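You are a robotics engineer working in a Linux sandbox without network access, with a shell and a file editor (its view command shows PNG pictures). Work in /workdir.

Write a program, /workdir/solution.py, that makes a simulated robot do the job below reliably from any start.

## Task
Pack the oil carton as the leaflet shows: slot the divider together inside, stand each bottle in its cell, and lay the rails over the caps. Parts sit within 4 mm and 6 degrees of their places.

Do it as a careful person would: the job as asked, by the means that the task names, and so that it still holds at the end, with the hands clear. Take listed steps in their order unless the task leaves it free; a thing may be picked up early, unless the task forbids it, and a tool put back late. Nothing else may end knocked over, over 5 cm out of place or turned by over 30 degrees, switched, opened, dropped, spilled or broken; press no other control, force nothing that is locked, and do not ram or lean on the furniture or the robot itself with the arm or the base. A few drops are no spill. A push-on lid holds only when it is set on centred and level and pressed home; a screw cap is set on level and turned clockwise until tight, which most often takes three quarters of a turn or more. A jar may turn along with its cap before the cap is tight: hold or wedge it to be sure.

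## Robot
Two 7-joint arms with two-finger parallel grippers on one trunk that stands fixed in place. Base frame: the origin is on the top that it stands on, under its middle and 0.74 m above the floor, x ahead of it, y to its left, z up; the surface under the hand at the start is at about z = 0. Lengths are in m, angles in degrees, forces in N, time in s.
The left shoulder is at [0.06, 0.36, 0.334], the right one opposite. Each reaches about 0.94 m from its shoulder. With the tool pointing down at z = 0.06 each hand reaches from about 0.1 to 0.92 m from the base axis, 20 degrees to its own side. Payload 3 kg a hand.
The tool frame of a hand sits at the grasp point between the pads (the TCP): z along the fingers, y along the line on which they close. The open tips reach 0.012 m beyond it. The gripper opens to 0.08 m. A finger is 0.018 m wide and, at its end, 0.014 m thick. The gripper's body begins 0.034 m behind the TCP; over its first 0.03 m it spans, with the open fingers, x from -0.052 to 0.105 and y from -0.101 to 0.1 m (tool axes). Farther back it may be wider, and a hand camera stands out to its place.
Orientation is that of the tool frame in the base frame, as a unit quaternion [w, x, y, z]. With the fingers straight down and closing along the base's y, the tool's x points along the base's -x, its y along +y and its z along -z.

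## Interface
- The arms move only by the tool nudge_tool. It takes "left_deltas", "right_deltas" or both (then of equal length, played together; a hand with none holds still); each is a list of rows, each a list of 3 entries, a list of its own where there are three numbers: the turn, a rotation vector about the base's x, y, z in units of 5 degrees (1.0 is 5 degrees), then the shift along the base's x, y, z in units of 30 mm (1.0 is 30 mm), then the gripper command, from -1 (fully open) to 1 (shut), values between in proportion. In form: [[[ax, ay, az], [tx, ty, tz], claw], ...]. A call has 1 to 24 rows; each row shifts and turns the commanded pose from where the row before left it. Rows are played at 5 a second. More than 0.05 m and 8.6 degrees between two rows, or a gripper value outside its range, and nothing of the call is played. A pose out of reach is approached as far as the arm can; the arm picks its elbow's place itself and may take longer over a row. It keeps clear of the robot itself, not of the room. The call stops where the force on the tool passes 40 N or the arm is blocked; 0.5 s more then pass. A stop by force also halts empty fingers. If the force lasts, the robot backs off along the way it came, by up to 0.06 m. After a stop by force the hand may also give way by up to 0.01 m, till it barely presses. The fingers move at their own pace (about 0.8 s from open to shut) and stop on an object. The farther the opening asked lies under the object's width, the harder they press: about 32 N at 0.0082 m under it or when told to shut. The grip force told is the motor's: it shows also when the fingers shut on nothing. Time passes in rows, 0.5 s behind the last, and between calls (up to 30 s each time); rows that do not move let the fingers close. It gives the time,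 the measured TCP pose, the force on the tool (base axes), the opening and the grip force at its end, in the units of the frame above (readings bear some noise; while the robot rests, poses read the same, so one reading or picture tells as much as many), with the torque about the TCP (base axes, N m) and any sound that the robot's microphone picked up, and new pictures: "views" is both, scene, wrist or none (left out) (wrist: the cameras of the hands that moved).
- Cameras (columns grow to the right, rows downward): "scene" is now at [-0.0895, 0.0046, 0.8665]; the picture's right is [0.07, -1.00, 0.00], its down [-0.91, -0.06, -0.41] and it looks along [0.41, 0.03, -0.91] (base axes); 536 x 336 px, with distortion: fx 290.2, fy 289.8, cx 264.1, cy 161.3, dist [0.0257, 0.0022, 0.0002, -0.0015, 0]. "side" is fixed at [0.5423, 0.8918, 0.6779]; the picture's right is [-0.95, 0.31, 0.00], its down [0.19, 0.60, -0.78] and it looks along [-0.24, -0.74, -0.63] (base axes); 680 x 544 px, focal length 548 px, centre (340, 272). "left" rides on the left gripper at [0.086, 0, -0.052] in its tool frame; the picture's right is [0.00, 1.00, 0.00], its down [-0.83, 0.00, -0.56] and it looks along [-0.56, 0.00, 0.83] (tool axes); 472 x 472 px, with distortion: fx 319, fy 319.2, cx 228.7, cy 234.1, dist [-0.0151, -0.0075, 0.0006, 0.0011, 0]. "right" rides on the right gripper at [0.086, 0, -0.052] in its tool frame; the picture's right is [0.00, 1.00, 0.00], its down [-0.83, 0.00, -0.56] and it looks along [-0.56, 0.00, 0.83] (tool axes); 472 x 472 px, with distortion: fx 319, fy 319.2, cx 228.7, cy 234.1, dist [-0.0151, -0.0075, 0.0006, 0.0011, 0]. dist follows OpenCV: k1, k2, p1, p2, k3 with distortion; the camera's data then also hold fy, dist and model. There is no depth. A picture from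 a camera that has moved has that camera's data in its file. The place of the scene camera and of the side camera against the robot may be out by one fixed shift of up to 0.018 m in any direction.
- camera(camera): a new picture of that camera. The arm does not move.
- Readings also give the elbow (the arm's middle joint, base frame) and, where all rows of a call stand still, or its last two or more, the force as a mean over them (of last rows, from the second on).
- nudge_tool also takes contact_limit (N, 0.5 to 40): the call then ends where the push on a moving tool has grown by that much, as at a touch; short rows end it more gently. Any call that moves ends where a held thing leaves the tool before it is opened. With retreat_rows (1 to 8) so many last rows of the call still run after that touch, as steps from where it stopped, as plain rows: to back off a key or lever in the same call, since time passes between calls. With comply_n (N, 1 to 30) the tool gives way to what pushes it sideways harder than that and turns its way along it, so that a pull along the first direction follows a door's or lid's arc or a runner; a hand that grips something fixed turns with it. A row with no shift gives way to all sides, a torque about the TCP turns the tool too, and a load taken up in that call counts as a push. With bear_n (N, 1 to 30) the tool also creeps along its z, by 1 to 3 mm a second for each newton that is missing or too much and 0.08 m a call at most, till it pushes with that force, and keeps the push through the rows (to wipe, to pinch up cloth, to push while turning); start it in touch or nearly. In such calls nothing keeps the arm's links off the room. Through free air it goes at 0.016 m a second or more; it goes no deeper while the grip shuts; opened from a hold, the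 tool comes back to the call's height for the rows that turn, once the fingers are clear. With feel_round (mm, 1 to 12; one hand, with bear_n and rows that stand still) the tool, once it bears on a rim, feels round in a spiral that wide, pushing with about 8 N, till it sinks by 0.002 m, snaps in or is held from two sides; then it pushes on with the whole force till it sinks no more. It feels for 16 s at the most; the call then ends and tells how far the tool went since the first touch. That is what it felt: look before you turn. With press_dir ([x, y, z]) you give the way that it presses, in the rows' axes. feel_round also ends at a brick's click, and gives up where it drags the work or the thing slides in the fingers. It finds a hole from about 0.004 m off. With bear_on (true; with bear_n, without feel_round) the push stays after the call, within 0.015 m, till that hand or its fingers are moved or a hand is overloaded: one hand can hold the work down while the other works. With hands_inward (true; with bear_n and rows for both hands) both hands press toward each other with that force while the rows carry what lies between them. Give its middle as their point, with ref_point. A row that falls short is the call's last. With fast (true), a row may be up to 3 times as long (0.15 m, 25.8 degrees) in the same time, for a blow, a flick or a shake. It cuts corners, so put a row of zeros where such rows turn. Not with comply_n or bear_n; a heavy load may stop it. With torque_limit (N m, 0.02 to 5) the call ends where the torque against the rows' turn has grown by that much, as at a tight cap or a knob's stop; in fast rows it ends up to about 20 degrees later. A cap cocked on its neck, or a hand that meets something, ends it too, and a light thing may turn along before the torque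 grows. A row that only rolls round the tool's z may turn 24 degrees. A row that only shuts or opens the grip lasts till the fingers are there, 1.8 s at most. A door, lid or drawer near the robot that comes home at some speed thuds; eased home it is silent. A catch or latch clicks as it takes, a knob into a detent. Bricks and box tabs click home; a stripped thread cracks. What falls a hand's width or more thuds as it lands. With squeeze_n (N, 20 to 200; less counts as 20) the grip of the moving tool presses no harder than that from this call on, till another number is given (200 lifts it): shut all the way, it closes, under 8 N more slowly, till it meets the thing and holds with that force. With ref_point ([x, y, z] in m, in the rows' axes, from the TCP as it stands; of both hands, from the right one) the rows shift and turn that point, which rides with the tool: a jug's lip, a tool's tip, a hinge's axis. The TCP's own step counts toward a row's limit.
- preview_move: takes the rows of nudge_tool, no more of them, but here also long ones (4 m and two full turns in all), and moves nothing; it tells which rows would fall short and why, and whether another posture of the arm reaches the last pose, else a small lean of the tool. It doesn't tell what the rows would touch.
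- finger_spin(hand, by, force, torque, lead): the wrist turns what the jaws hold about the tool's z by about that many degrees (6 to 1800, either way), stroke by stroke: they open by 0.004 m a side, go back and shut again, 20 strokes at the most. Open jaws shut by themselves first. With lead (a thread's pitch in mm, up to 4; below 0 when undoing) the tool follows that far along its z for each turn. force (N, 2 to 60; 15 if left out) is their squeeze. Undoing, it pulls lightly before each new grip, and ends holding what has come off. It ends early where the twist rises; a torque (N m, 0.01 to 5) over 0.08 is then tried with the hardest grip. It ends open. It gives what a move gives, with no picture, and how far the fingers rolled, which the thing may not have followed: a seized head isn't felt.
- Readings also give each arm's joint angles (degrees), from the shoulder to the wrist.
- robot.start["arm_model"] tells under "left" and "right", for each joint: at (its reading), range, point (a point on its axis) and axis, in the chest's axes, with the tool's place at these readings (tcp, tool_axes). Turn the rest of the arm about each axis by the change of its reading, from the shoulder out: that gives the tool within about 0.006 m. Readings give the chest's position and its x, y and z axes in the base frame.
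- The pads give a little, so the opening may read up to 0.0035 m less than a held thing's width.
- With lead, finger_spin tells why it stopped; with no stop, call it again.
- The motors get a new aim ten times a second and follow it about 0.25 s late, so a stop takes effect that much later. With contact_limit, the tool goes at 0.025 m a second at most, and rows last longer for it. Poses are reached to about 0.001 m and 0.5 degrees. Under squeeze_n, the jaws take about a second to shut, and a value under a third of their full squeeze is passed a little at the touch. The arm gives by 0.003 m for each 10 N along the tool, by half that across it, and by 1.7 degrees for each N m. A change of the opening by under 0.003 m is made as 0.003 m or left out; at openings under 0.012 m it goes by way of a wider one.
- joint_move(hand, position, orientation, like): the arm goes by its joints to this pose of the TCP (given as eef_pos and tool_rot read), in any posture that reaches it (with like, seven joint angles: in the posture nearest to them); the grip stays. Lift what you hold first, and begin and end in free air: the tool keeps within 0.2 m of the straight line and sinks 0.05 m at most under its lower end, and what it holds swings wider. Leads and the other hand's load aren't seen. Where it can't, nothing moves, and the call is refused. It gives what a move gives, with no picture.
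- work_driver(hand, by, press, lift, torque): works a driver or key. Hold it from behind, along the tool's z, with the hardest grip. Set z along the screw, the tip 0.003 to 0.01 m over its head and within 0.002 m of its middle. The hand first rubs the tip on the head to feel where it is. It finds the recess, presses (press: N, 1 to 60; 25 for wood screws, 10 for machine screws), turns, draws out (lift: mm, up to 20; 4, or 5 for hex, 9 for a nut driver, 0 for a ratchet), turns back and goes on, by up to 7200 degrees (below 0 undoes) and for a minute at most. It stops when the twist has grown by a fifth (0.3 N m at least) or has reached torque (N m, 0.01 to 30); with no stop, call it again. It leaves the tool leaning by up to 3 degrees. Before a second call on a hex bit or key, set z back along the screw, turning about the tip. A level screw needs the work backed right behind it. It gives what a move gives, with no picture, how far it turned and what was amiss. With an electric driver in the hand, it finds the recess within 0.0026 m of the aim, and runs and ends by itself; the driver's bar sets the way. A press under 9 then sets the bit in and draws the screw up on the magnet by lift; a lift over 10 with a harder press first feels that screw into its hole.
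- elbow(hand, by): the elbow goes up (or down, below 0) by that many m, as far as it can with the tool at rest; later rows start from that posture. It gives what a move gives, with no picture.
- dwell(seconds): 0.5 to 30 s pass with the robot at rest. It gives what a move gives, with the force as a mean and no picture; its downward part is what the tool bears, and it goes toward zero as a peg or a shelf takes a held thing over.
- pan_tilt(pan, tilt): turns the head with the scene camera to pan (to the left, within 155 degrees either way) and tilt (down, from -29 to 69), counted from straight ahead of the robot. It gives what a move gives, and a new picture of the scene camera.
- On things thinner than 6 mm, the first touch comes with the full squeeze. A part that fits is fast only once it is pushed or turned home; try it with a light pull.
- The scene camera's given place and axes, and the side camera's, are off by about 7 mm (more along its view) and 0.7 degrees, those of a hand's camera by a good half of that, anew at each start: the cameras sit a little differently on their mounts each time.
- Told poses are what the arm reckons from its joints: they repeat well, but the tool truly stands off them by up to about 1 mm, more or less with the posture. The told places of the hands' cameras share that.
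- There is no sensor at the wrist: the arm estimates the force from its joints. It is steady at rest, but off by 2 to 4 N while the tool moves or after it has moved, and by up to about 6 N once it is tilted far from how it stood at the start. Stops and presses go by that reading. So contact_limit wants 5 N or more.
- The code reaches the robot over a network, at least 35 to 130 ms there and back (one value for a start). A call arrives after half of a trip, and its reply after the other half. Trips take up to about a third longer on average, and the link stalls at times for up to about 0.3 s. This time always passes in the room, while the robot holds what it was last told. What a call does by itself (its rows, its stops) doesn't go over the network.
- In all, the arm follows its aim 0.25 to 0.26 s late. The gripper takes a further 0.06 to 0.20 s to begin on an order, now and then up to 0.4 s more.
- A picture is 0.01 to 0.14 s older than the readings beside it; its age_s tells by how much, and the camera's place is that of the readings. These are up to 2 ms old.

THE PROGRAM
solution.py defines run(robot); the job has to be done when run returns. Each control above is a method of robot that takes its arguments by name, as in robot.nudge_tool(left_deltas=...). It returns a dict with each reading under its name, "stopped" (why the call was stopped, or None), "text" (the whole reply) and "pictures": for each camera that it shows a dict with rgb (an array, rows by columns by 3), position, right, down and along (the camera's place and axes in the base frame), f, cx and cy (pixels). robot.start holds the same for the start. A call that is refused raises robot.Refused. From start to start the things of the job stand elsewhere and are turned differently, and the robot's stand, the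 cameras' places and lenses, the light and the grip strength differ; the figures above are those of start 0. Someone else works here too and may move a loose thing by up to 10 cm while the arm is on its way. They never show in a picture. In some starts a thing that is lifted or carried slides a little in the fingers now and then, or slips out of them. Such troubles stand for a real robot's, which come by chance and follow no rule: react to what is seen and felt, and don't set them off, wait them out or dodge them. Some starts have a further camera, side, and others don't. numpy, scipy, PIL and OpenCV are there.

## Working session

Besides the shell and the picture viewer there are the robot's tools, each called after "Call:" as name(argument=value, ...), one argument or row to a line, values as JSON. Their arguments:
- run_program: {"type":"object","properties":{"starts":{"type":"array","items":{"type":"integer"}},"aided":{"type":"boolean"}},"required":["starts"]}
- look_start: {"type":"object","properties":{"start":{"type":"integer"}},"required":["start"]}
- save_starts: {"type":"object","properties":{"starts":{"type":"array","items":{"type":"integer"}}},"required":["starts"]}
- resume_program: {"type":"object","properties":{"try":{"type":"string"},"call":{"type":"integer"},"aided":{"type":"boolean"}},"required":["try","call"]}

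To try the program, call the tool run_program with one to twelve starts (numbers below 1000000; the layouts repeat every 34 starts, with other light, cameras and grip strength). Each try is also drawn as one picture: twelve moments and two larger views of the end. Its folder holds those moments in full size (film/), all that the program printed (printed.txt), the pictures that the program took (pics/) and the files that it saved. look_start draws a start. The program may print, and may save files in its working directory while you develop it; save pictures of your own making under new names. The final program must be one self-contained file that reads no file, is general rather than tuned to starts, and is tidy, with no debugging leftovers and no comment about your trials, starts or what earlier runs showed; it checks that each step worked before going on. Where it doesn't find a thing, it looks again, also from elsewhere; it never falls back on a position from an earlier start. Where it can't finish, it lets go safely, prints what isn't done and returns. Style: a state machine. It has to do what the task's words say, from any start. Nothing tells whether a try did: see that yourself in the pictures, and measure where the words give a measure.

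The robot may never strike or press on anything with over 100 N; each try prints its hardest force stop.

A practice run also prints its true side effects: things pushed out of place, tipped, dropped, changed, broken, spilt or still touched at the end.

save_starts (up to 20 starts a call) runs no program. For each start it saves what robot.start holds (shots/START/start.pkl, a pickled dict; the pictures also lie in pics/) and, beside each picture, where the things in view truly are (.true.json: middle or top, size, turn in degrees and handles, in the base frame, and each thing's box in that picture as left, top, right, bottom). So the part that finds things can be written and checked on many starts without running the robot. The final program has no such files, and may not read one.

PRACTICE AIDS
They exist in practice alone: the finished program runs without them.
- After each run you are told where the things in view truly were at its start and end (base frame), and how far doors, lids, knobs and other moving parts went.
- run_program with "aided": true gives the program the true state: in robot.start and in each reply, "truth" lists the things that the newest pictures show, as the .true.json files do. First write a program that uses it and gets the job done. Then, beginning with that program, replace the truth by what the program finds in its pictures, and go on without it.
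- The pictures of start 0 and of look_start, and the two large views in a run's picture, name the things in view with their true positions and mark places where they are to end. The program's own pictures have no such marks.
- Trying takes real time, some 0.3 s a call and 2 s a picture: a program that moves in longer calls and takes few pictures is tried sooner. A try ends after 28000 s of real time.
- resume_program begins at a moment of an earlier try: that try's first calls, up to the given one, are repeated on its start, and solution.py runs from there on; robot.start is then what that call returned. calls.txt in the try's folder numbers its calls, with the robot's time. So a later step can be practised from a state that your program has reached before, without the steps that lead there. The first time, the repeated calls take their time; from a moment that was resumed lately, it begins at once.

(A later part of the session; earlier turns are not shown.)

Call:
run_program(
  starts=[374,387,388,389,390,391,392,394,395,396,397,408],
)

```text
start 374: the program ran to its end; ended at 652 s after 516 calls; force stops 0; side effects: none; picture: runs/040_start374/film.png
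truly, at the start (base frame, m): oil carton middle [0.316, 0.0, 0.038], turned -84.0 degrees; short strip middle [0.37, 0.179, 0.039], turned -168.0 degrees; short strip middle [0.363, 0.213, 0.039], turned -168.0 degrees; short strip middle [0.356, 0.247, 0.039], turned -168.0 degrees; long strip middle [0.349, 0.281, 0.039], turned -168.0 degrees; long strip middle [0.341, 0.316, 0.039], turned -168.0 degrees; blue oil bottle middle [0.157, 0.08, 0.048], turned 99.0 degrees; green oil bottle middle [0.348, -0.199, 0.048], turned -86.0 degrees; green oil bottle middle [0.448, -0.122, 0.048], turned -63.0 degrees; blue oil bottle middle [0.471, -0.4, 0.048], turned -91.0 degrees; orange oil bottle middle [0.083, -0.012, 0.048], turned 93.0 degrees; orange oil bottle middle [0.371, -0.464, 0.048], turned 173.0 degrees; orange oil bottle middle [0.334, -0.271, 0.048], turned -41.0 degrees; orange oil bottle middle [0.522, -0.202, 0.048], turned -155.0 degrees; blue oil bottle middle [0.466, -0.02, 0.048], turned 20.0 degrees; green oil bottle middle [0.168, -0.215, 0.048], turned 112.0 degrees
truly, at the end (base frame, m): oil carton middle [0.312, 0.002, 0.038], turned -84.0 degrees; short strip middle [0.316, -0.047, 0.037], turned -174.0 degrees; short strip middle [0.312, 0.001, 0.037], turned -174.0 degrees; short strip middle [0.307, 0.05, 0.037], turned -174.0 degrees; long strip middle [0.336, 0.004, 0.037], turned 96.0 degrees; long strip middle [0.287, -0.001, 0.037], turned 96.0 degrees; blue oil bottle middle [0.256, 0.07, 0.054], turned 135.0 degrees; green oil bottle middle [0.266, -0.028, 0.054], turned -65.0 degrees; green oil bottle middle [0.363, -0.019, 0.054], turned -57.0 degrees; blue oil bottle middle [0.27, -0.076, 0.054], turned -56.0 degrees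; orange oil bottle middle [0.304, 0.076, 0.054], turned 27.0 degrees; orange oil bottle middle [0.314, -0.022, 0.054], turned -122.0 degrees; orange oil bottle middle [0.309, 0.026, 0.054], turned -36.0 degrees; orange oil bottle middle [0.32, -0.071, 0.054], turned -103.0 degrees; blue oil bottle middle [0.353, 0.081, 0.054], turned -155.0 degrees; green oil bottle middle [0.26, 0.021, 0.054], turned -123.0 degrees
A part (orange) has slipped out of the fingers; looking for it.
The carton is packed.

start 387: the program ran to its end; ended at 672 s after 502 calls; force stops 0; side effects: none; picture: runs/040_start387/film.png
truly, at the start (base frame, m): oil carton middle [0.271, 0.173, 0.038], turned -93.0 degrees; short strip middle [0.263, 0.318, 0.039], turned 178.0 degrees; short strip middle [0.264, 0.353, 0.039], turned 178.0 degrees; short strip middle [0.265, 0.388, 0.039], turned 178.0 degrees; long strip middle [0.266, 0.423, 0.039], turned 178.0 degrees; long strip middle [0.267, 0.458, 0.039], turned 178.0 degrees; blue oil bottle middle [0.307, -0.16, 0.048], turned 120.0 degrees; green oil bottle middle [0.223, 0.013, 0.048], turned 66.0 degrees; green oil bottle middle [0.088, 0.111, 0.048], turned -72.0 degrees; blue oil bottle middle [0.147, 0.236, 0.048], turned -3.0 degrees; orange oil bottle middle [0.399, -0.029, 0.048], turned 16.0 degrees; orange oil bottle middle [0.309, -0.063, 0.048], turned 13.0 degrees; orange oil bottle middle [0.078, -0.084, 0.048], turned -106.0 degrees; orange oil bottle middle [0.496, -0.12, 0.048], turned -107.0 degrees; blue oil bottle middle [0.122, 0.008, 0.048], turned -1.0 degrees; green oil bottle middle [0.322, 0.006, 0.048], turned -144.0 degrees
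truly, at the end (base frame, m): oil carton middle [0.271, 0.174, 0.038], turned -93.0 degrees; short strip middle [0.273, 0.224, 0.037], turned 177.0 degrees; short strip middle [0.27, 0.174, 0.037], turned 178.0 degrees; short strip middle [0.268, 0.125, 0.037], turned 177.0 degrees; long strip middle [0.246, 0.176, 0.037], turned 87.0 degrees; long strip middle [0.295, 0.173, 0.037], turned 87.0 degrees; blue oil bottle middle [0.219, 0.104, 0.054], turned 132.0 degrees; green oil bottle middle [0.32, 0.196, 0.054], turned 63.0 degrees; green oil bottle middle [0.222, 0.201, 0.054], turned -90.0 degrees; blue oil bottle middle [0.316, 0.098, 0.054], turned 100.0 degrees; orange oil bottle middle [0.269, 0.15, 0.054], turned 13.0 degrees; orange oil bottle middle [0.272, 0.198, 0.054], turned 10.0 degrees; orange oil bottle middle [0.275, 0.248, 0.054], turned -78.0 degrees; orange oil bottle middle [0.267, 0.1, 0.054], turned -34.0 degrees; blue oil bottle middle [0.225, 0.249, 0.054], turned -3.0 degrees; green oil bottle middle [0.319, 0.146, 0.054], turned -102.0 degrees
A part (green) has slipped out of the fingers; looking for it.
The carton is packed.

start 388: the program ran to its end; ended at 686 s after 510 calls; force stops 0; side effects: none; picture: runs/040_start388/film.png
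truly, at the start (base frame, m): oil carton middle [0.264, 0.17, 0.038], turned -90.0 degrees; short strip middle [0.369, 0.325, 0.039], turned -171.0 degrees; short strip middle [0.363, 0.36, 0.039], turned -171.0 degrees; short strip middle [0.358, 0.395, 0.039], turned -171.0 degrees; long strip middle [0.352, 0.429, 0.039], turned -171.0 degrees; long strip middle [0.346, 0.464, 0.039], turned -171.0 degrees; blue oil bottle middle [0.384, 0.223, 0.048], turned 19.0 degrees; green oil bottle middle [0.094, -0.017, 0.048], turned -28.0 degrees; green oil bottle middle [0.092, 0.066, 0.048], turned 93.0 degrees; blue oil bottle middle [0.217, 0.012, 0.048], turned 51.0 degrees; orange oil bottle middle [0.283, 0.018, 0.048], turned 91.0 degrees; orange oil bottle middle [0.052, -0.147, 0.048], turned 7.0 degrees; orange oil bottle middle [0.355, 0.009, 0.048], turned 74.0 degrees; orange oil bottle middle [0.421, -0.132, 0.048], turned -52.0 degrees; blue oil bottle middle [0.201, -0.104, 0.048], turned 125.0 degrees; green oil bottle middle [0.275, -0.087, 0.048], turned -19.0 degrees
truly, at the end (base frame, m): oil carton middle [0.26, 0.172, 0.038], turned -90.0 degrees; short strip middle [0.26, 0.221, 0.037], turned 179.0 degrees; short strip middle [0.259, 0.173, 0.037], turned 180.0 degrees; short strip middle [0.26, 0.123, 0.037], turned -180.0 degrees; long strip middle [0.235, 0.172, 0.037], turned 90.0 degrees; long strip middle [0.284, 0.172, 0.037], turned 90.0 degrees; blue oil bottle middle [0.31, 0.099, 0.054], turned 64.0 degrees; green oil bottle middle [0.211, 0.197, 0.054], turned -13.0 degrees; green oil bottle middle [0.309, 0.197, 0.054], turned 63.0 degrees; blue oil bottle middle [0.308, 0.246, 0.054], turned -40.0 degrees; orange oil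 bottle middle [0.26, 0.199, 0.054], turned 15.0 degrees; orange oil bottle middle [0.261, 0.246, 0.054], turned -38.0 degrees; orange oil bottle middle [0.26, 0.147, 0.054], turned 59.0 degrees; orange oil bottle middle [0.259, 0.099, 0.054], turned 22.0 degrees; blue oil bottle middle [0.212, 0.247, 0.054], turned 155.0 degrees; green oil bottle middle [0.209, 0.148, 0.054], turned -48.0 degrees
The carton is packed.

start 389: the program ran to its end; ended at 727 s after 531 calls; force stops 0; side effects: none; picture: runs/040_start389/film.png
truly, at the start (base frame, m): oil carton middle [0.252, 0.118, 0.038], turned -87.0 degrees; short strip middle [0.328, 0.263, 0.039], turned -180.0 degrees; short strip middle [0.328, 0.298, 0.039], turned -180.0 degrees; short strip middle [0.328, 0.333, 0.039], turned -180.0 degrees; long strip middle [0.328, 0.368, 0.039], turned -180.0 degrees; long strip middle [0.328, 0.403, 0.039], turned -180.0 degrees; blue oil bottle middle [0.172, -0.076, 0.048], turned 68.0 degrees; green oil bottle middle [0.33, -0.052, 0.048], turned 173.0 degrees; green oil bottle middle [0.436, -0.019, 0.048], turned 2.0 degrees; blue oil bottle middle [0.407, 0.109, 0.048], turned -117.0 degrees; orange oil bottle middle [0.092, -0.23, 0.048], turned -66.0 degrees; orange oil bottle middle [0.081, 0.047, 0.048], turned -86.0 degrees; orange oil bottle middle [0.11, 0.158, 0.048], turned 147.0 degrees; orange oil bottle middle [0.248, -0.232, 0.048], turned 33.0 degrees; blue oil bottle middle [0.394, -0.194, 0.048], turned 167.0 degrees; green oil bottle middle [0.147, -0.148, 0.048], turned -94.0 degrees
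truly, at the end (base frame, m): oil carton middle [0.251, 0.12, 0.038], turned -87.0 degrees; short strip middle [0.251, 0.12, 0.037], turned -177.0 degrees; short strip middle [0.254, 0.071, 0.037], turned -177.0 degrees; short strip middle [0.249, 0.169, 0.037], turned -177.0 degrees; long strip middle [0.227, 0.119, 0.037], turned 93.0 degrees; long strip middle [0.276, 0.121, 0.037], turned 93.0 degrees; blue oil bottle middle [0.198, 0.191, 0.054], turned 12.0 degrees; green oil bottle middle [0.299, 0.146, 0.054], turned 175.0 degrees; green oil bottle middle [0.301, 0.098, 0.054], turned 5.0 degrees; blue oil bottle middle [0.304, 0.048, 0.054], turned 141.0 degrees; orange oil bottle middle [0.248, 0.193, 0.054], turned -152.0 degrees; orange oil bottle middle [0.25, 0.145, 0.054], turned -38.0 degrees; orange oil bottle middle [0.252, 0.096, 0.054], turned -150.0 degrees; orange oil bottle middle [0.256, 0.047, 0.054], turned 66.0 degrees; blue oil bottle middle [0.298, 0.196, 0.054], turned 5.0 degrees; green oil bottle middle [0.201, 0.141, 0.054], turned -136.0 degrees
The carton is packed.

start 390: the program ran to its end; ended at 668 s after 520 calls; force stops 0; side effects: none; picture: runs/040_start390/film.png
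truly, at the start (base frame, m): oil carton middle [0.296, 0.044, 0.038], turned -87.0 degrees; short strip middle [0.349, 0.225, 0.039], turned -176.0 degrees; short strip middle [0.347, 0.26, 0.039], turned -176.0 degrees; short strip middle [0.344, 0.295, 0.039], turned -176.0 degrees; long strip middle [0.342, 0.33, 0.039], turned -176.0 degrees; long strip middle [0.34, 0.364, 0.039], turned -176.0 degrees; blue oil bottle middle [0.444, -0.054, 0.048], turned -76.0 degrees; green oil bottle middle [0.338, -0.114, 0.048], turned 129.0 degrees; green oil bottle middle [0.192, -0.158, 0.048], turned 44.0 degrees; blue oil bottle middle [0.528, -0.216, 0.048], turned -101.0 degrees; orange oil bottle middle [0.124, -0.038, 0.048], turned 26.0 degrees; orange oil bottle middle [0.377, -0.225, 0.048], turned -10.0 degrees; orange oil bottle middle [0.608, -0.266, 0.048], turned 41.0 degrees; orange oil bottle middle [0.534, -0.12, 0.048], turned -173.0 degrees; blue oil bottle middle [0.126, -0.252, 0.048], turned -107.0 degrees; green oil bottle middle [0.457, -0.162, 0.048], turned 24.0 degrees
truly, at the end (base frame, m): oil carton middle [0.297, 0.045, 0.038], turned -87.0 degrees; short strip middle [0.297, 0.045, 0.037], turned -177.0 degrees; short strip middle [0.299, -0.004, 0.037], turned 3.0 degrees; short strip middle [0.294, 0.094, 0.037], turned -177.0 degrees; long strip middle [0.321, 0.047, 0.037], turned 93.0 degrees; long strip middle [0.272, 0.044, 0.037], turned 93.0 degrees; blue oil bottle middle [0.343, 0.121, 0.054], turned 92.0 degrees; green oil bottle middle [0.25, 0.018, 0.054], turned 132.0 degrees; green oil bottle middle [0.247, 0.067, 0.054], turned 32.0 degrees; blue oil bottle middle [0.252, -0.03, 0.054], turned -98.0 degrees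; orange oil bottle middle [0.292, 0.118, 0.054], turned 15.0 degrees; orange oil bottle middle [0.298, 0.022, 0.054], turned 8.0 degrees; orange oil bottle middle [0.301, -0.028, 0.054], turned 88.0 degrees; orange oil bottle middle [0.295, 0.069, 0.054], turned -139.0 degrees; blue oil bottle middle [0.244, 0.116, 0.054], turned 88.0 degrees; green oil bottle middle [0.347, 0.023, 0.054], turned 42.0 degrees
A part (green) has slipped out of the fingers; looking for it.
The carton is packed.

start 391: the program ran to its end; ended at 570 s after 461 calls; force stops 0; side effects: none; picture: runs/040_start391/film.png
truly, at the start (base frame, m): oil carton middle [0.29, 0.013, 0.038], turned -84.0 degrees; short strip middle [0.354, 0.183, 0.039], turned 170.0 degrees; short strip middle [0.36, 0.218, 0.039], turned 170.0 degrees; short strip middle [0.365, 0.252, 0.039], turned 170.0 degrees; long strip middle [0.371, 0.287, 0.039], turned 170.0 degrees; long strip middle [0.377, 0.321, 0.039], turned 170.0 degrees; blue oil bottle middle [0.259, -0.16, 0.048], turned 57.0 degrees; green oil bottle middle [0.165, -0.07, 0.048], turned 11.0 degrees; green oil bottle middle [0.489, -0.192, 0.048], turned 120.0 degrees; blue oil bottle middle [0.156, 0.071, 0.048], turned -150.0 degrees; orange oil bottle middle [0.304, -0.237, 0.048], turned -45.0 degrees; orange oil bottle middle [0.376, -0.247, 0.048], turned 55.0 degrees; orange oil bottle middle [0.499, -0.314, 0.048], turned 135.0 degrees; orange oil bottle middle [0.241, -0.427, 0.048], turned 155.0 degrees; blue oil bottle middle [0.449, 0.044, 0.048], turned -88.0 degrees; green oil bottle middle [0.177, -0.193, 0.048], turned -89.0 degrees
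truly, at the end (base frame, m): oil carton middle [0.288, 0.014, 0.038], turned -84.0 degrees; short strip middle [0.284, 0.064, 0.037], turned -174.0 degrees; short strip middle [0.288, 0.014, 0.037], turned -174.0 degrees; short strip middle [0.294, -0.035, 0.037], turned -174.0 degrees; long strip middle [0.313, 0.017, 0.037], turned 96.0 degrees; long strip middle [0.264, 0.012, 0.037], turned 96.0 degrees; blue oil bottle middle [0.329, 0.092, 0.054], turned 153.0 degrees; green oil bottle middle [0.335, 0.043, 0.054], turned 32.0 degrees; green oil bottle middle [0.338, -0.005, 0.054], turned 126.0 degrees; blue oil bottle middle [0.232, 0.082, 0.054], turned -130.0 degrees; orange oil bottle middle [0.285, 0.039, 0.054], turned -70.0 degrees; orange oil bottle middle [0.291, -0.01, 0.054], turned 76.0 degrees; orange oil bottle middle [0.296, -0.058, 0.054], turned -159.0 degrees; orange oil bottle middle [0.281, 0.088, 0.054], turned 41.0 degrees; blue oil bottle middle [0.343, -0.054, 0.054], turned 98.0 degrees; green oil bottle middle [0.237, 0.034, 0.054], turned -83.0 degrees
The carton is packed.

start 392: the program ran to its end; ended at 667 s after 505 calls; force stops 0; side effects: none; picture: runs/040_start392/film.png
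truly, at the start (base frame, m): oil carton middle [0.314, 0.07, 0.038], turned -90.0 degrees; short strip middle [0.337, 0.229, 0.039], turned 167.0 degrees; short strip middle [0.345, 0.263, 0.039], turned 167.0 degrees; short strip middle [0.353, 0.297, 0.039], turned 167.0 degrees; long strip middle [0.361, 0.331, 0.039], turned 167.0 degrees; long strip middle [0.369, 0.366, 0.039], turned 167.0 degrees; blue oil bottle middle [0.085, 0.107, 0.048], turned -93.0 degrees; green oil bottle middle [0.25, -0.225, 0.048], turned -51.0 degrees; green oil bottle middle [0.304, -0.153, 0.048], turned -150.0 degrees; blue oil bottle middle [0.448, -0.022, 0.048], turned -126.0 degrees; orange oil bottle middle [0.456, -0.1, 0.048], turned -106.0 degrees; orange oil bottle middle [0.374, -0.252, 0.048], turned 30.0 degrees; orange oil bottle middle [0.331, -0.08, 0.048], turned -56.0 degrees; orange oil bottle middle [0.562, -0.257, 0.048], turned -114.0 degrees; blue oil bottle middle [0.439, 0.102, 0.048], turned -133.0 degrees; green oil bottle middle [0.481, -0.277, 0.048], turned -135.0 degrees
truly, at the end (base frame, m): oil carton middle [0.313, 0.071, 0.038], turned -90.0 degrees; short strip middle [0.313, 0.071, 0.037], turned 180.0 degrees; short strip middle [0.313, 0.023, 0.037], turned 180.0 degrees; short strip middle [0.313, 0.12, 0.037], turned 180.0 degrees; long strip middle [0.289, 0.071, 0.037], turned 90.0 degrees; long strip middle [0.338, 0.071, 0.037], turned 90.0 degrees; blue oil bottle middle [0.264, 0.145, 0.054], turned -49.0 degrees; green oil bottle middle [0.264, 0.096, 0.054], turned -66.0 degrees; green oil bottle middle [0.363, 0.095, 0.054], turned -180.0 degrees; blue oil bottle middle [0.363, 0.143, 0.054], turned 54.0 degrees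; orange oil bottle middle [0.313, 0.045, 0.054], turned -107.0 degrees; orange oil bottle middle [0.314, 0.095, 0.054], turned 59.0 degrees; orange oil bottle middle [0.313, 0.145, 0.054], turned -41.0 degrees; orange oil bottle middle [0.313, -0.002, 0.054], turned -84.0 degrees; blue oil bottle middle [0.361, -0.003, 0.054], turned -74.0 degrees; green oil bottle middle [0.362, 0.047, 0.054], turned -31.0 degrees
The carton is packed.

start 394: the program ran to its end; ended at 957 s after 680 calls; force stops 0; side effects: none; picture: runs/040_start394/film.png
truly, at the start (base frame, m): oil carton middle [0.264, 0.155, 0.038], turned -95.0 degrees; short strip middle [0.265, 0.325, 0.039], turned 178.0 degrees; short strip middle [0.266, 0.36, 0.039], turned 178.0 degrees; short strip middle [0.268, 0.395, 0.039], turned 178.0 degrees; long strip middle [0.269, 0.43, 0.039], turned 178.0 degrees; long strip middle [0.27, 0.465, 0.039], turned 178.0 degrees; blue oil bottle middle [0.23, -0.007, 0.048], turned 165.0 degrees; green oil bottle middle [0.13, -0.044, 0.048], turned -149.0 degrees; green oil bottle middle [0.367, -0.269, 0.048], turned 132.0 degrees; blue oil bottle middle [0.121, -0.128, 0.048], turned 4.0 degrees; orange oil bottle middle [0.378, -0.074, 0.048], turned -78.0 degrees; orange oil bottle middle [0.335, -0.141, 0.048], turned -166.0 degrees; orange oil bottle middle [0.399, 0.066, 0.048], turned -97.0 degrees; orange oil bottle middle [0.044, -0.134, 0.048], turned 22.0 degrees; blue oil bottle middle [0.302, -0.076, 0.048], turned 87.0 degrees; green oil bottle middle [0.137, 0.198, 0.048], turned 17.0 degrees
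truly, at the end (base frame, m): oil carton middle [0.263, 0.156, 0.038], turned -95.0 degrees; short strip middle [0.264, 0.156, 0.037], turned 175.0 degrees; short strip middle [0.259, 0.107, 0.037], turned 176.0 degrees; short strip middle [0.267, 0.205, 0.037], turned 175.0 degrees; long strip middle [0.239, 0.158, 0.037], turned 85.0 degrees; long strip middle [0.288, 0.154, 0.037], turned 85.0 degrees; blue oil bottle middle [0.319, 0.225, 0.054], turned -35.0 degrees; green oil bottle middle [0.314, 0.176, 0.054], turned -109.0 degrees; green oil bottle middle [0.213, 0.136, 0.054], turned 142.0 degrees; blue oil bottle middle [0.22, 0.233, 0.054], turned -16.0 degrees; orange oil bottle middle [0.258, 0.083, 0.054], turned 8.0 degrees; orange oil bottle middle [0.261, 0.133, 0.054], turned -173.0 degrees; orange oil bottle middle [0.265, 0.18, 0.054], turned -83.0 degrees; orange oil bottle middle [0.269, 0.228, 0.054], turned 146.0 degrees; blue oil bottle middle [0.209, 0.085, 0.054], turned 98.0 degrees; green oil bottle middle [0.216, 0.184, 0.054], turned 178.0 degrees
A part (orange) has slipped out of the fingers; looking for it.
A part (orange) has slipped out of the fingers; looking for it.
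A part (orange) has slipped out of the fingers; looking for it.
A part (orange) has slipped out of the fingers; looking for it.
The carton is packed.

start 395: the program ran to its end; ended at 661 s after 509 calls; force stops 0; side effects: none; picture: runs/040_start395/film.png
truly, at the start (base frame, m): oil carton middle [0.301, 0.013, 0.038], turned -87.0 degrees; short strip middle [0.377, 0.175, 0.039], turned -169.0 degrees; short strip middle [0.37, 0.209, 0.039], turned -169.0 degrees; short strip middle [0.363, 0.243, 0.039], turned -169.0 degrees; long strip middle [0.357, 0.278, 0.039], turned -169.0 degrees; long strip middle [0.35, 0.312, 0.039], turned -169.0 degrees; blue oil bottle middle [0.129, -0.015, 0.048], turned -160.0 degrees; green oil bottle middle [0.165, -0.091, 0.048], turned 44.0 degrees; green oil bottle middle [0.215, -0.174, 0.048], turned -1.0 degrees; blue oil bottle middle [0.417, -0.416, 0.048], turned -87.0 degrees; orange oil bottle middle [0.299, -0.29, 0.048], turned -139.0 degrees; orange oil bottle middle [0.43, -0.264, 0.048], turned 135.0 degrees; orange oil bottle middle [0.538, -0.311, 0.048], turned -53.0 degrees; orange oil bottle middle [0.373, -0.182, 0.048], turned -34.0 degrees; blue oil bottle middle [0.127, -0.256, 0.048], turned -165.0 degrees; green oil bottle middle [0.472, -0.09, 0.048], turned -107.0 degrees
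truly, at the end (base frame, m): oil carton middle [0.3, 0.013, 0.038], turned -87.0 degrees; short strip middle [0.303, -0.036, 0.037], turned -177.0 degrees; short strip middle [0.298, 0.061, 0.037], turned -178.0 degrees; short strip middle [0.3, 0.013, 0.037], turned -177.0 degrees; long strip middle [0.325, 0.014, 0.037], turned 93.0 degrees; long strip middle [0.276, 0.012, 0.037], turned 93.0 degrees; blue oil bottle middle [0.346, 0.088, 0.054], turned 112.0 degrees; green oil bottle middle [0.348, 0.039, 0.054], turned 63.0 degrees; green oil bottle middle [0.25, 0.036, 0.054], turned 1.0 degrees; blue oil bottle middle [0.255, -0.061, 0.054], turned -39.0 degrees; orange oil bottle middle [0.296, 0.086, 0.054], turned 165.0 degrees; orange oil bottle middle [0.298, 0.038, 0.054], turned 152.0 degrees; orange oil bottle middle [0.303, -0.06, 0.054], turned 10.0 degrees; orange oil bottle middle [0.301, -0.011, 0.054], turned -31.0 degrees; blue oil bottle middle [0.247, 0.084, 0.054], turned 123.0 degrees; green oil bottle middle [0.35, -0.008, 0.054], turned -89.0 degrees
The carton is packed.

start 396: the program ran to its end; ended at 632 s after 499 calls; force stops 0; side effects: none; picture: runs/040_start396/film.png
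truly, at the start (base frame, m): oil carton middle [0.325, 0.014, 0.038], turned -84.0 degrees; short strip middle [0.332, 0.174, 0.039], turned -170.0 degrees; short strip middle [0.326, 0.209, 0.039], turned -170.0 degrees; short strip middle [0.32, 0.243, 0.039], turned -170.0 degrees; long strip middle [0.314, 0.278, 0.039], turned -170.0 degrees; long strip middle [0.309, 0.312, 0.039], turned -170.0 degrees; blue oil bottle middle [0.151, 0.004, 0.048], turned 10.0 degrees; green oil bottle middle [0.532, -0.346, 0.048], turned -29.0 degrees; green oil bottle middle [0.46, 0.07, 0.048], turned -100.0 degrees; blue oil bottle middle [0.209, -0.161, 0.048], turned -127.0 degrees; orange oil bottle middle [0.376, -0.481, 0.048], turned 148.0 degrees; orange oil bottle middle [0.359, -0.141, 0.048], turned -96.0 degrees; orange oil bottle middle [0.268, -0.263, 0.048], turned -138.0 degrees; orange oil bottle middle [0.615, -0.135, 0.048], turned 28.0 degrees; blue oil bottle middle [0.475, -0.131, 0.048], turned 172.0 degrees; green oil bottle middle [0.16, -0.076, 0.048], turned -126.0 degrees
truly, at the end (base frame, m): oil carton middle [0.325, 0.015, 0.038], turned -84.0 degrees; short strip middle [0.325, 0.015, 0.037], turned -174.0 degrees; short strip middle [0.33, -0.034, 0.037], turned -174.0 degrees; short strip middle [0.319, 0.064, 0.037], turned -174.0 degrees; long strip middle [0.349, 0.017, 0.037], turned 96.0 degrees; long strip middle [0.3, 0.012, 0.037], turned 96.0 degrees; blue oil bottle middle [0.268, 0.083, 0.054], turned 31.0 degrees; green oil bottle middle [0.278, -0.013, 0.054], turned 7.0 degrees; green oil bottle middle [0.376, -0.005, 0.054], turned -94.0 degrees; blue oil bottle middle [0.365, 0.093, 0.054], turned -136.0 degrees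; orange oil bottle middle [0.327, -0.01, 0.054], turned -146.0 degrees; orange oil bottle middle [0.332, -0.059, 0.054], turned -75.0 degrees; orange oil bottle middle [0.322, 0.04, 0.054], turned -86.0 degrees; orange oil bottle middle [0.317, 0.088, 0.054], turned -131.0 degrees; blue oil bottle middle [0.283, -0.064, 0.054], turned 178.0 degrees; green oil bottle middle [0.275, 0.033, 0.054], turned -105.0 degrees
The carton is packed.

start 397: the program ran to its end; ended at 616 s after 493 calls; force stops 0; side effects: none; picture: runs/040_start397/film.png
truly, at the start (base frame, m): oil carton middle [0.304, 0.022, 0.038], turned -87.0 degrees; short strip middle [0.341, 0.184, 0.039], turned 169.0 degrees; short strip middle [0.348, 0.218, 0.039], turned 169.0 degrees; short strip middle [0.354, 0.252, 0.039], turned 169.0 degrees; long strip middle [0.361, 0.287, 0.039], turned 169.0 degrees; long strip middle [0.368, 0.321, 0.039], turned 169.0 degrees; blue oil bottle middle [0.452, 0.107, 0.048], turned 14.0 degrees; green oil bottle middle [0.18, 0.084, 0.048], turned 92.0 degrees; green oil bottle middle [0.073, -0.169, 0.048], turned -77.0 degrees; blue oil bottle middle [0.137, -0.074, 0.048], turned 82.0 degrees; orange oil bottle middle [0.208, -0.276, 0.048], turned 17.0 degrees; orange oil bottle middle [0.34, -0.16, 0.048], turned 134.0 degrees; orange oil bottle middle [0.433, -0.126, 0.048], turned 61.0 degrees; orange oil bottle middle [0.308, -0.272, 0.048], turned -78.0 degrees; blue oil bottle middle [0.404, -0.278, 0.048], turned 102.0 degrees; green oil bottle middle [0.65, -0.246, 0.048], turned 31.0 degrees
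truly, at the end (base frame, m): oil carton middle [0.304, 0.024, 0.038], turned -87.0 degrees; short strip middle [0.301, 0.073, 0.037], turned -177.0 degrees; short strip middle [0.304, 0.024, 0.037], turned -176.0 degrees; short strip middle [0.306, -0.025, 0.037], turned -176.0 degrees; long strip middle [0.328, 0.025, 0.037], turned 93.0 degrees; long strip middle [0.279, 0.023, 0.037], turned 93.0 degrees; blue oil bottle middle [0.358, -0.046, 0.054], turned -163.0 degrees; green oil bottle middle [0.255, -0.003, 0.054], turned 81.0 degrees; green oil bottle middle [0.351, 0.05, 0.054], turned -134.0 degrees; blue oil bottle middle [0.251, 0.095, 0.054], turned 84.0 degrees; orange oil bottle middle [0.299, 0.097, 0.054], turned 20.0 degrees; orange oil bottle middle [0.305, -0.001, 0.054], turned 137.0 degrees; orange oil bottle middle [0.308, -0.05, 0.054], turned 95.0 degrees; orange oil bottle middle [0.302, 0.049, 0.054], turned -105.0 degrees; blue oil bottle middle [0.258, -0.052, 0.054], turned 135.0 degrees; green oil bottle middle [0.254, 0.045, 0.054], turned 95.0 degrees
The carton is packed.

start 408: the program ran to its end; ended at 643 s after 520 calls; force stops 0; side effects: none; picture: runs/040_start408/film.png
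truly, at the start (base frame, m): oil carton middle [0.316, 0.0, 0.038], turned -84.0 degrees; short strip middle [0.37, 0.179, 0.039], turned -168.0 degrees; short strip middle [0.363, 0.213, 0.039], turned -168.0 degrees; short strip middle [0.356, 0.247, 0.039], turned -168.0 degrees; long strip middle [0.349, 0.281, 0.039], turned -168.0 degrees; long strip middle [0.341, 0.316, 0.039], turned -168.0 degrees; blue oil bottle middle [0.157, 0.08, 0.048], turned 99.0 degrees; green oil bottle middle [0.348, -0.199, 0.048], turned -86.0 degrees; green oil bottle middle [0.448, -0.122, 0.048], turned -63.0 degrees; blue oil bottle middle [0.471, -0.4, 0.048], turned -91.0 degrees; orange oil bottle middle [0.083, -0.012, 0.048], turned 93.0 degrees; orange oil bottle middle [0.371, -0.464, 0.048], turned 173.0 degrees; orange oil bottle middle [0.334, -0.271, 0.048], turned -41.0 degrees; orange oil bottle middle [0.522, -0.202, 0.048], turned -155.0 degrees; blue oil bottle middle [0.466, -0.02, 0.048], turned 20.0 degrees; green oil bottle middle [0.168, -0.215, 0.048], turned 112.0 degrees
truly, at the end (base frame, m): oil carton middle [0.314, 0.001, 0.038], turned -84.0 degrees; short strip middle [0.319, -0.048, 0.037], turned -174.0 degrees; short strip middle [0.313, 0.001, 0.037], turned -175.0 degrees; short strip middle [0.309, 0.05, 0.037], turned -174.0 degrees; long strip middle [0.338, 0.003, 0.037], turned 96.0 degrees; long strip middle [0.289, -0.002, 0.037], turned 96.0 degrees; blue oil bottle middle [0.257, 0.07, 0.054], turned 30.0 degrees; green oil bottle middle [0.266, -0.027, 0.054], turned -65.0 degrees; green oil bottle middle [0.364, -0.018, 0.054], turned -27.0 degrees; blue oil bottle middle [0.272, -0.078, 0.054], turned -55.0 degrees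; orange oil bottle middle [0.307, 0.074, 0.054], turned 24.0 degrees; orange oil bottle middle [0.317, -0.023, 0.054], turned -122.0 degrees; orange oil bottle middle [0.312, 0.026, 0.054], turned -38.0 degrees; orange oil bottle middle [0.321, -0.071, 0.054], turned -105.0 degrees; blue oil bottle middle [0.355, 0.079, 0.054], turned -154.0 degrees; green oil bottle middle [0.262, 0.02, 0.054], turned 88.0 degrees
A part (orange) has slipped out of the fingers; looking for it.
The carton is packed.
```

```bash
cd /workdir && export OMP_NUM_THREADS=1
python rails.py 40; cmp solution.py runs/040_start408/solution.py && echo same
```

```text
374 rim 0.50  -1.2   1.0 -1.2° (192x30) |  -0.2   1.8 -1.0° (192x31) |   0.8   0.8 -1.0° (192x31) surveys 2
387 rim 1.00   0.3   0.1  0.3° (190x31) |  -1.0   0.5 -0.0° (190x30) |  -0.7   0.8  0.0° (191x31) surveys 2
388 rim 1.00   0.3   0.2  0.1° (191x31) |   0.3  -0.5 -0.0° (191x30) |  -0.2   0.7 -0.3° (191x30) surveys 1
389 rim 1.00  -0.7   0.9 -0.5° (190x30) |   0.3   0.9 -0.2° (191x30) |  -1.0   2.3 -0.2° (190x30) surveys 1
390 rim 1.00   0.8  -0.2 -0.6° (191x30) |   0.8   0.5  0.6° (191x30) |  -0.5   1.4 -0.4° (190x30) surveys 1
391 rim 1.00   0.3   0.9 -0.1° (191x30) |   0.3   1.4  0.0° (191x30) |   0.5   0.8  0.0° (190x30) surveys 1
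392 rim 0.75   0.8  -0.6  0.3° (191x30) |   0.5  -1.2  0.8° (191x31) |   0.0   0.3  0.7° (191x30) surveys 1
394 rim 1.00  -0.2   1.0 -0.5° (191x31) |  -0.2   0.0  0.0° (191x30) |   0.0   0.9 -0.1° (191x30) surveys 6
395 rim 1.00   0.0   0.7 -0.5° (190x30) |   0.0   0.5 -0.8° (190x30) |   0.3   0.8 -0.2° (191x30) surveys 2
396 rim 0.89   0.5  -0.2 -0.7° (191x31) |   0.3  -0.9 -0.5° (191x30) |   0.3  -0.1 -0.7° (191x30) surveys 2
397 rim 1.00   1.0  -0.3  0.2° (190x30) |   0.3  -0.9  0.2° (191x30) |   0.8  -0.3  0.3° (191x30) surveys 1
408 rim 1.00   1.0  -0.4  0.4° (191x30) |   0.0  -0.9  0.8° (191x30) |  -1.0  -0.1  0.4° (191x31) surveys 2
same
```

View /workdir/v/a.png

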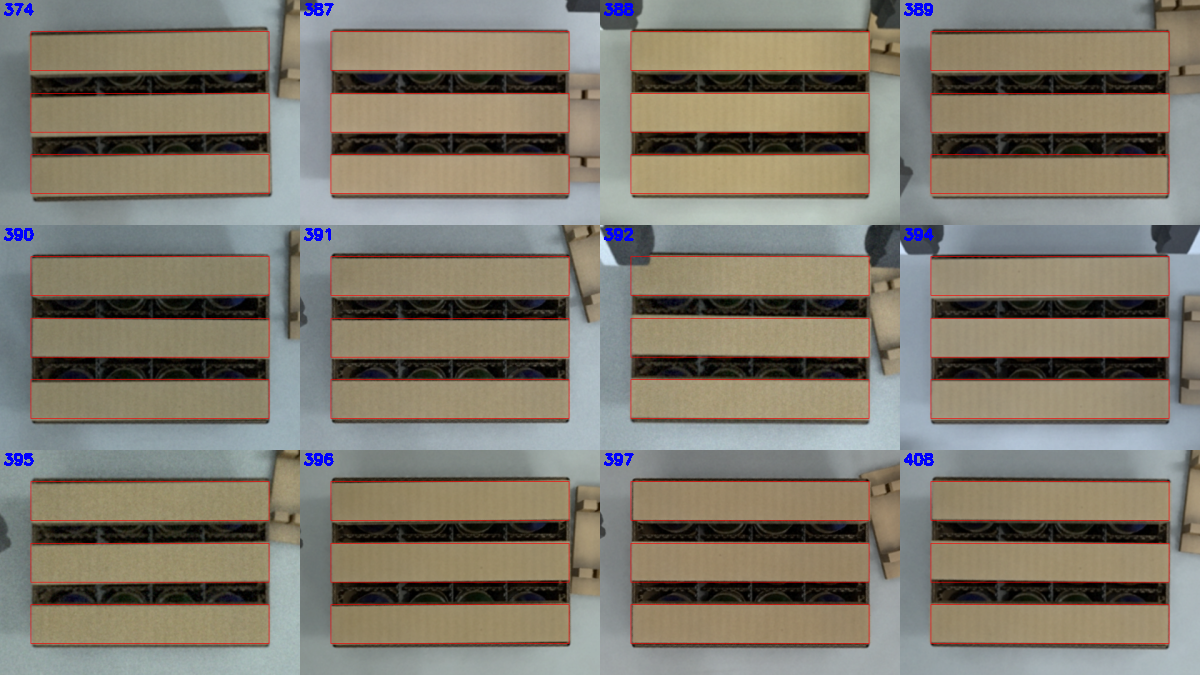

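```bash
cd /workdir && cmp solution.py final_040.py && echo same_as_run_040 && python -m py_compile solution.py && wc -l solution.py && grep -nE "open\(|pickle|truth|imwrite|\.save\(|np\.load|json" solution.py | head; grep -nE "^(import|from) " solution.py; sed -n 1,40p solution.py
```

```text
same_as_run_040
2791 solution.py
6:import copy
7:import itertools
8:from dataclasses import dataclass, field, replace
9:from enum import Enum, auto
10:from functools import cached_property
12:import cv2
13:import numpy as np
14:from scipy.ndimage import gaussian_filter1d
15:from scipy.sparse.csgraph import dijkstra
16:from scipy.spatial.transform import Rotation
"""Packs the oil carton: two long strips, three short strips, twelve bottles, three rails.

Everything is found and measured with the two wrist cameras. Lengths are in metres and
angles in degrees. A "spot" is (x, y, yaw) on the table; a "pose" is a 4 x 4 matrix.
"""
import copy
import itertools
from dataclasses import dataclass, field, replace
from enum import Enum, auto
from functools import cached_property

import cv2
import numpy as np
from scipy.ndimage import gaussian_filter1d
from scipy.sparse.csgraph import dijkstra
from scipy.spatial.transform import Rotation

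# ---------------------------------------------------------------- the parts

CARTON = np.array([0.2126, 0.1516, 0.076])
CARTON_WALL = 0.003
CARTON_FLOOR = 0.006
CELL_PITCH = 0.049
STRIP_LENGTH = {"long": 0.205, "short": 0.144}
STRIP_HEIGHT = 0.062
STRIP_THICKNESS = 0.003
FLUTE_PITCH = {"long": 0.00777, "short": 0.007655}
FLUTE_CREST = np.array([0.0, -0.00075])
FLUTE_STEP = 0.0005
SLOTS = {"long": [(x * CELL_PITCH, STRIP_HEIGHT) for x in (-1, 0, 1)],
         "short": [(x * CELL_PITCH, 0) for x in (-0.5, 0.5)]}
RACK_ORDER = ("short", "short", "short", "long", "long")
RACK = np.array([0.128, 0.19, 0.02])
RACK_PITCH = 0.035
RACK_BARS = 0.038
RACK_TOP = 0.070
RAIL = np.array([0.190, 0.031, 0.0173])
RAIL_WALL = 0.003
BOTTLE_HEIGHT, BOTTLE_RADIUS, BOTTLE_SHOULDER = 0.095, 0.020, 0.059
CAP_HEIGHT, CAP_RADIUS = 0.020, 0.011
```

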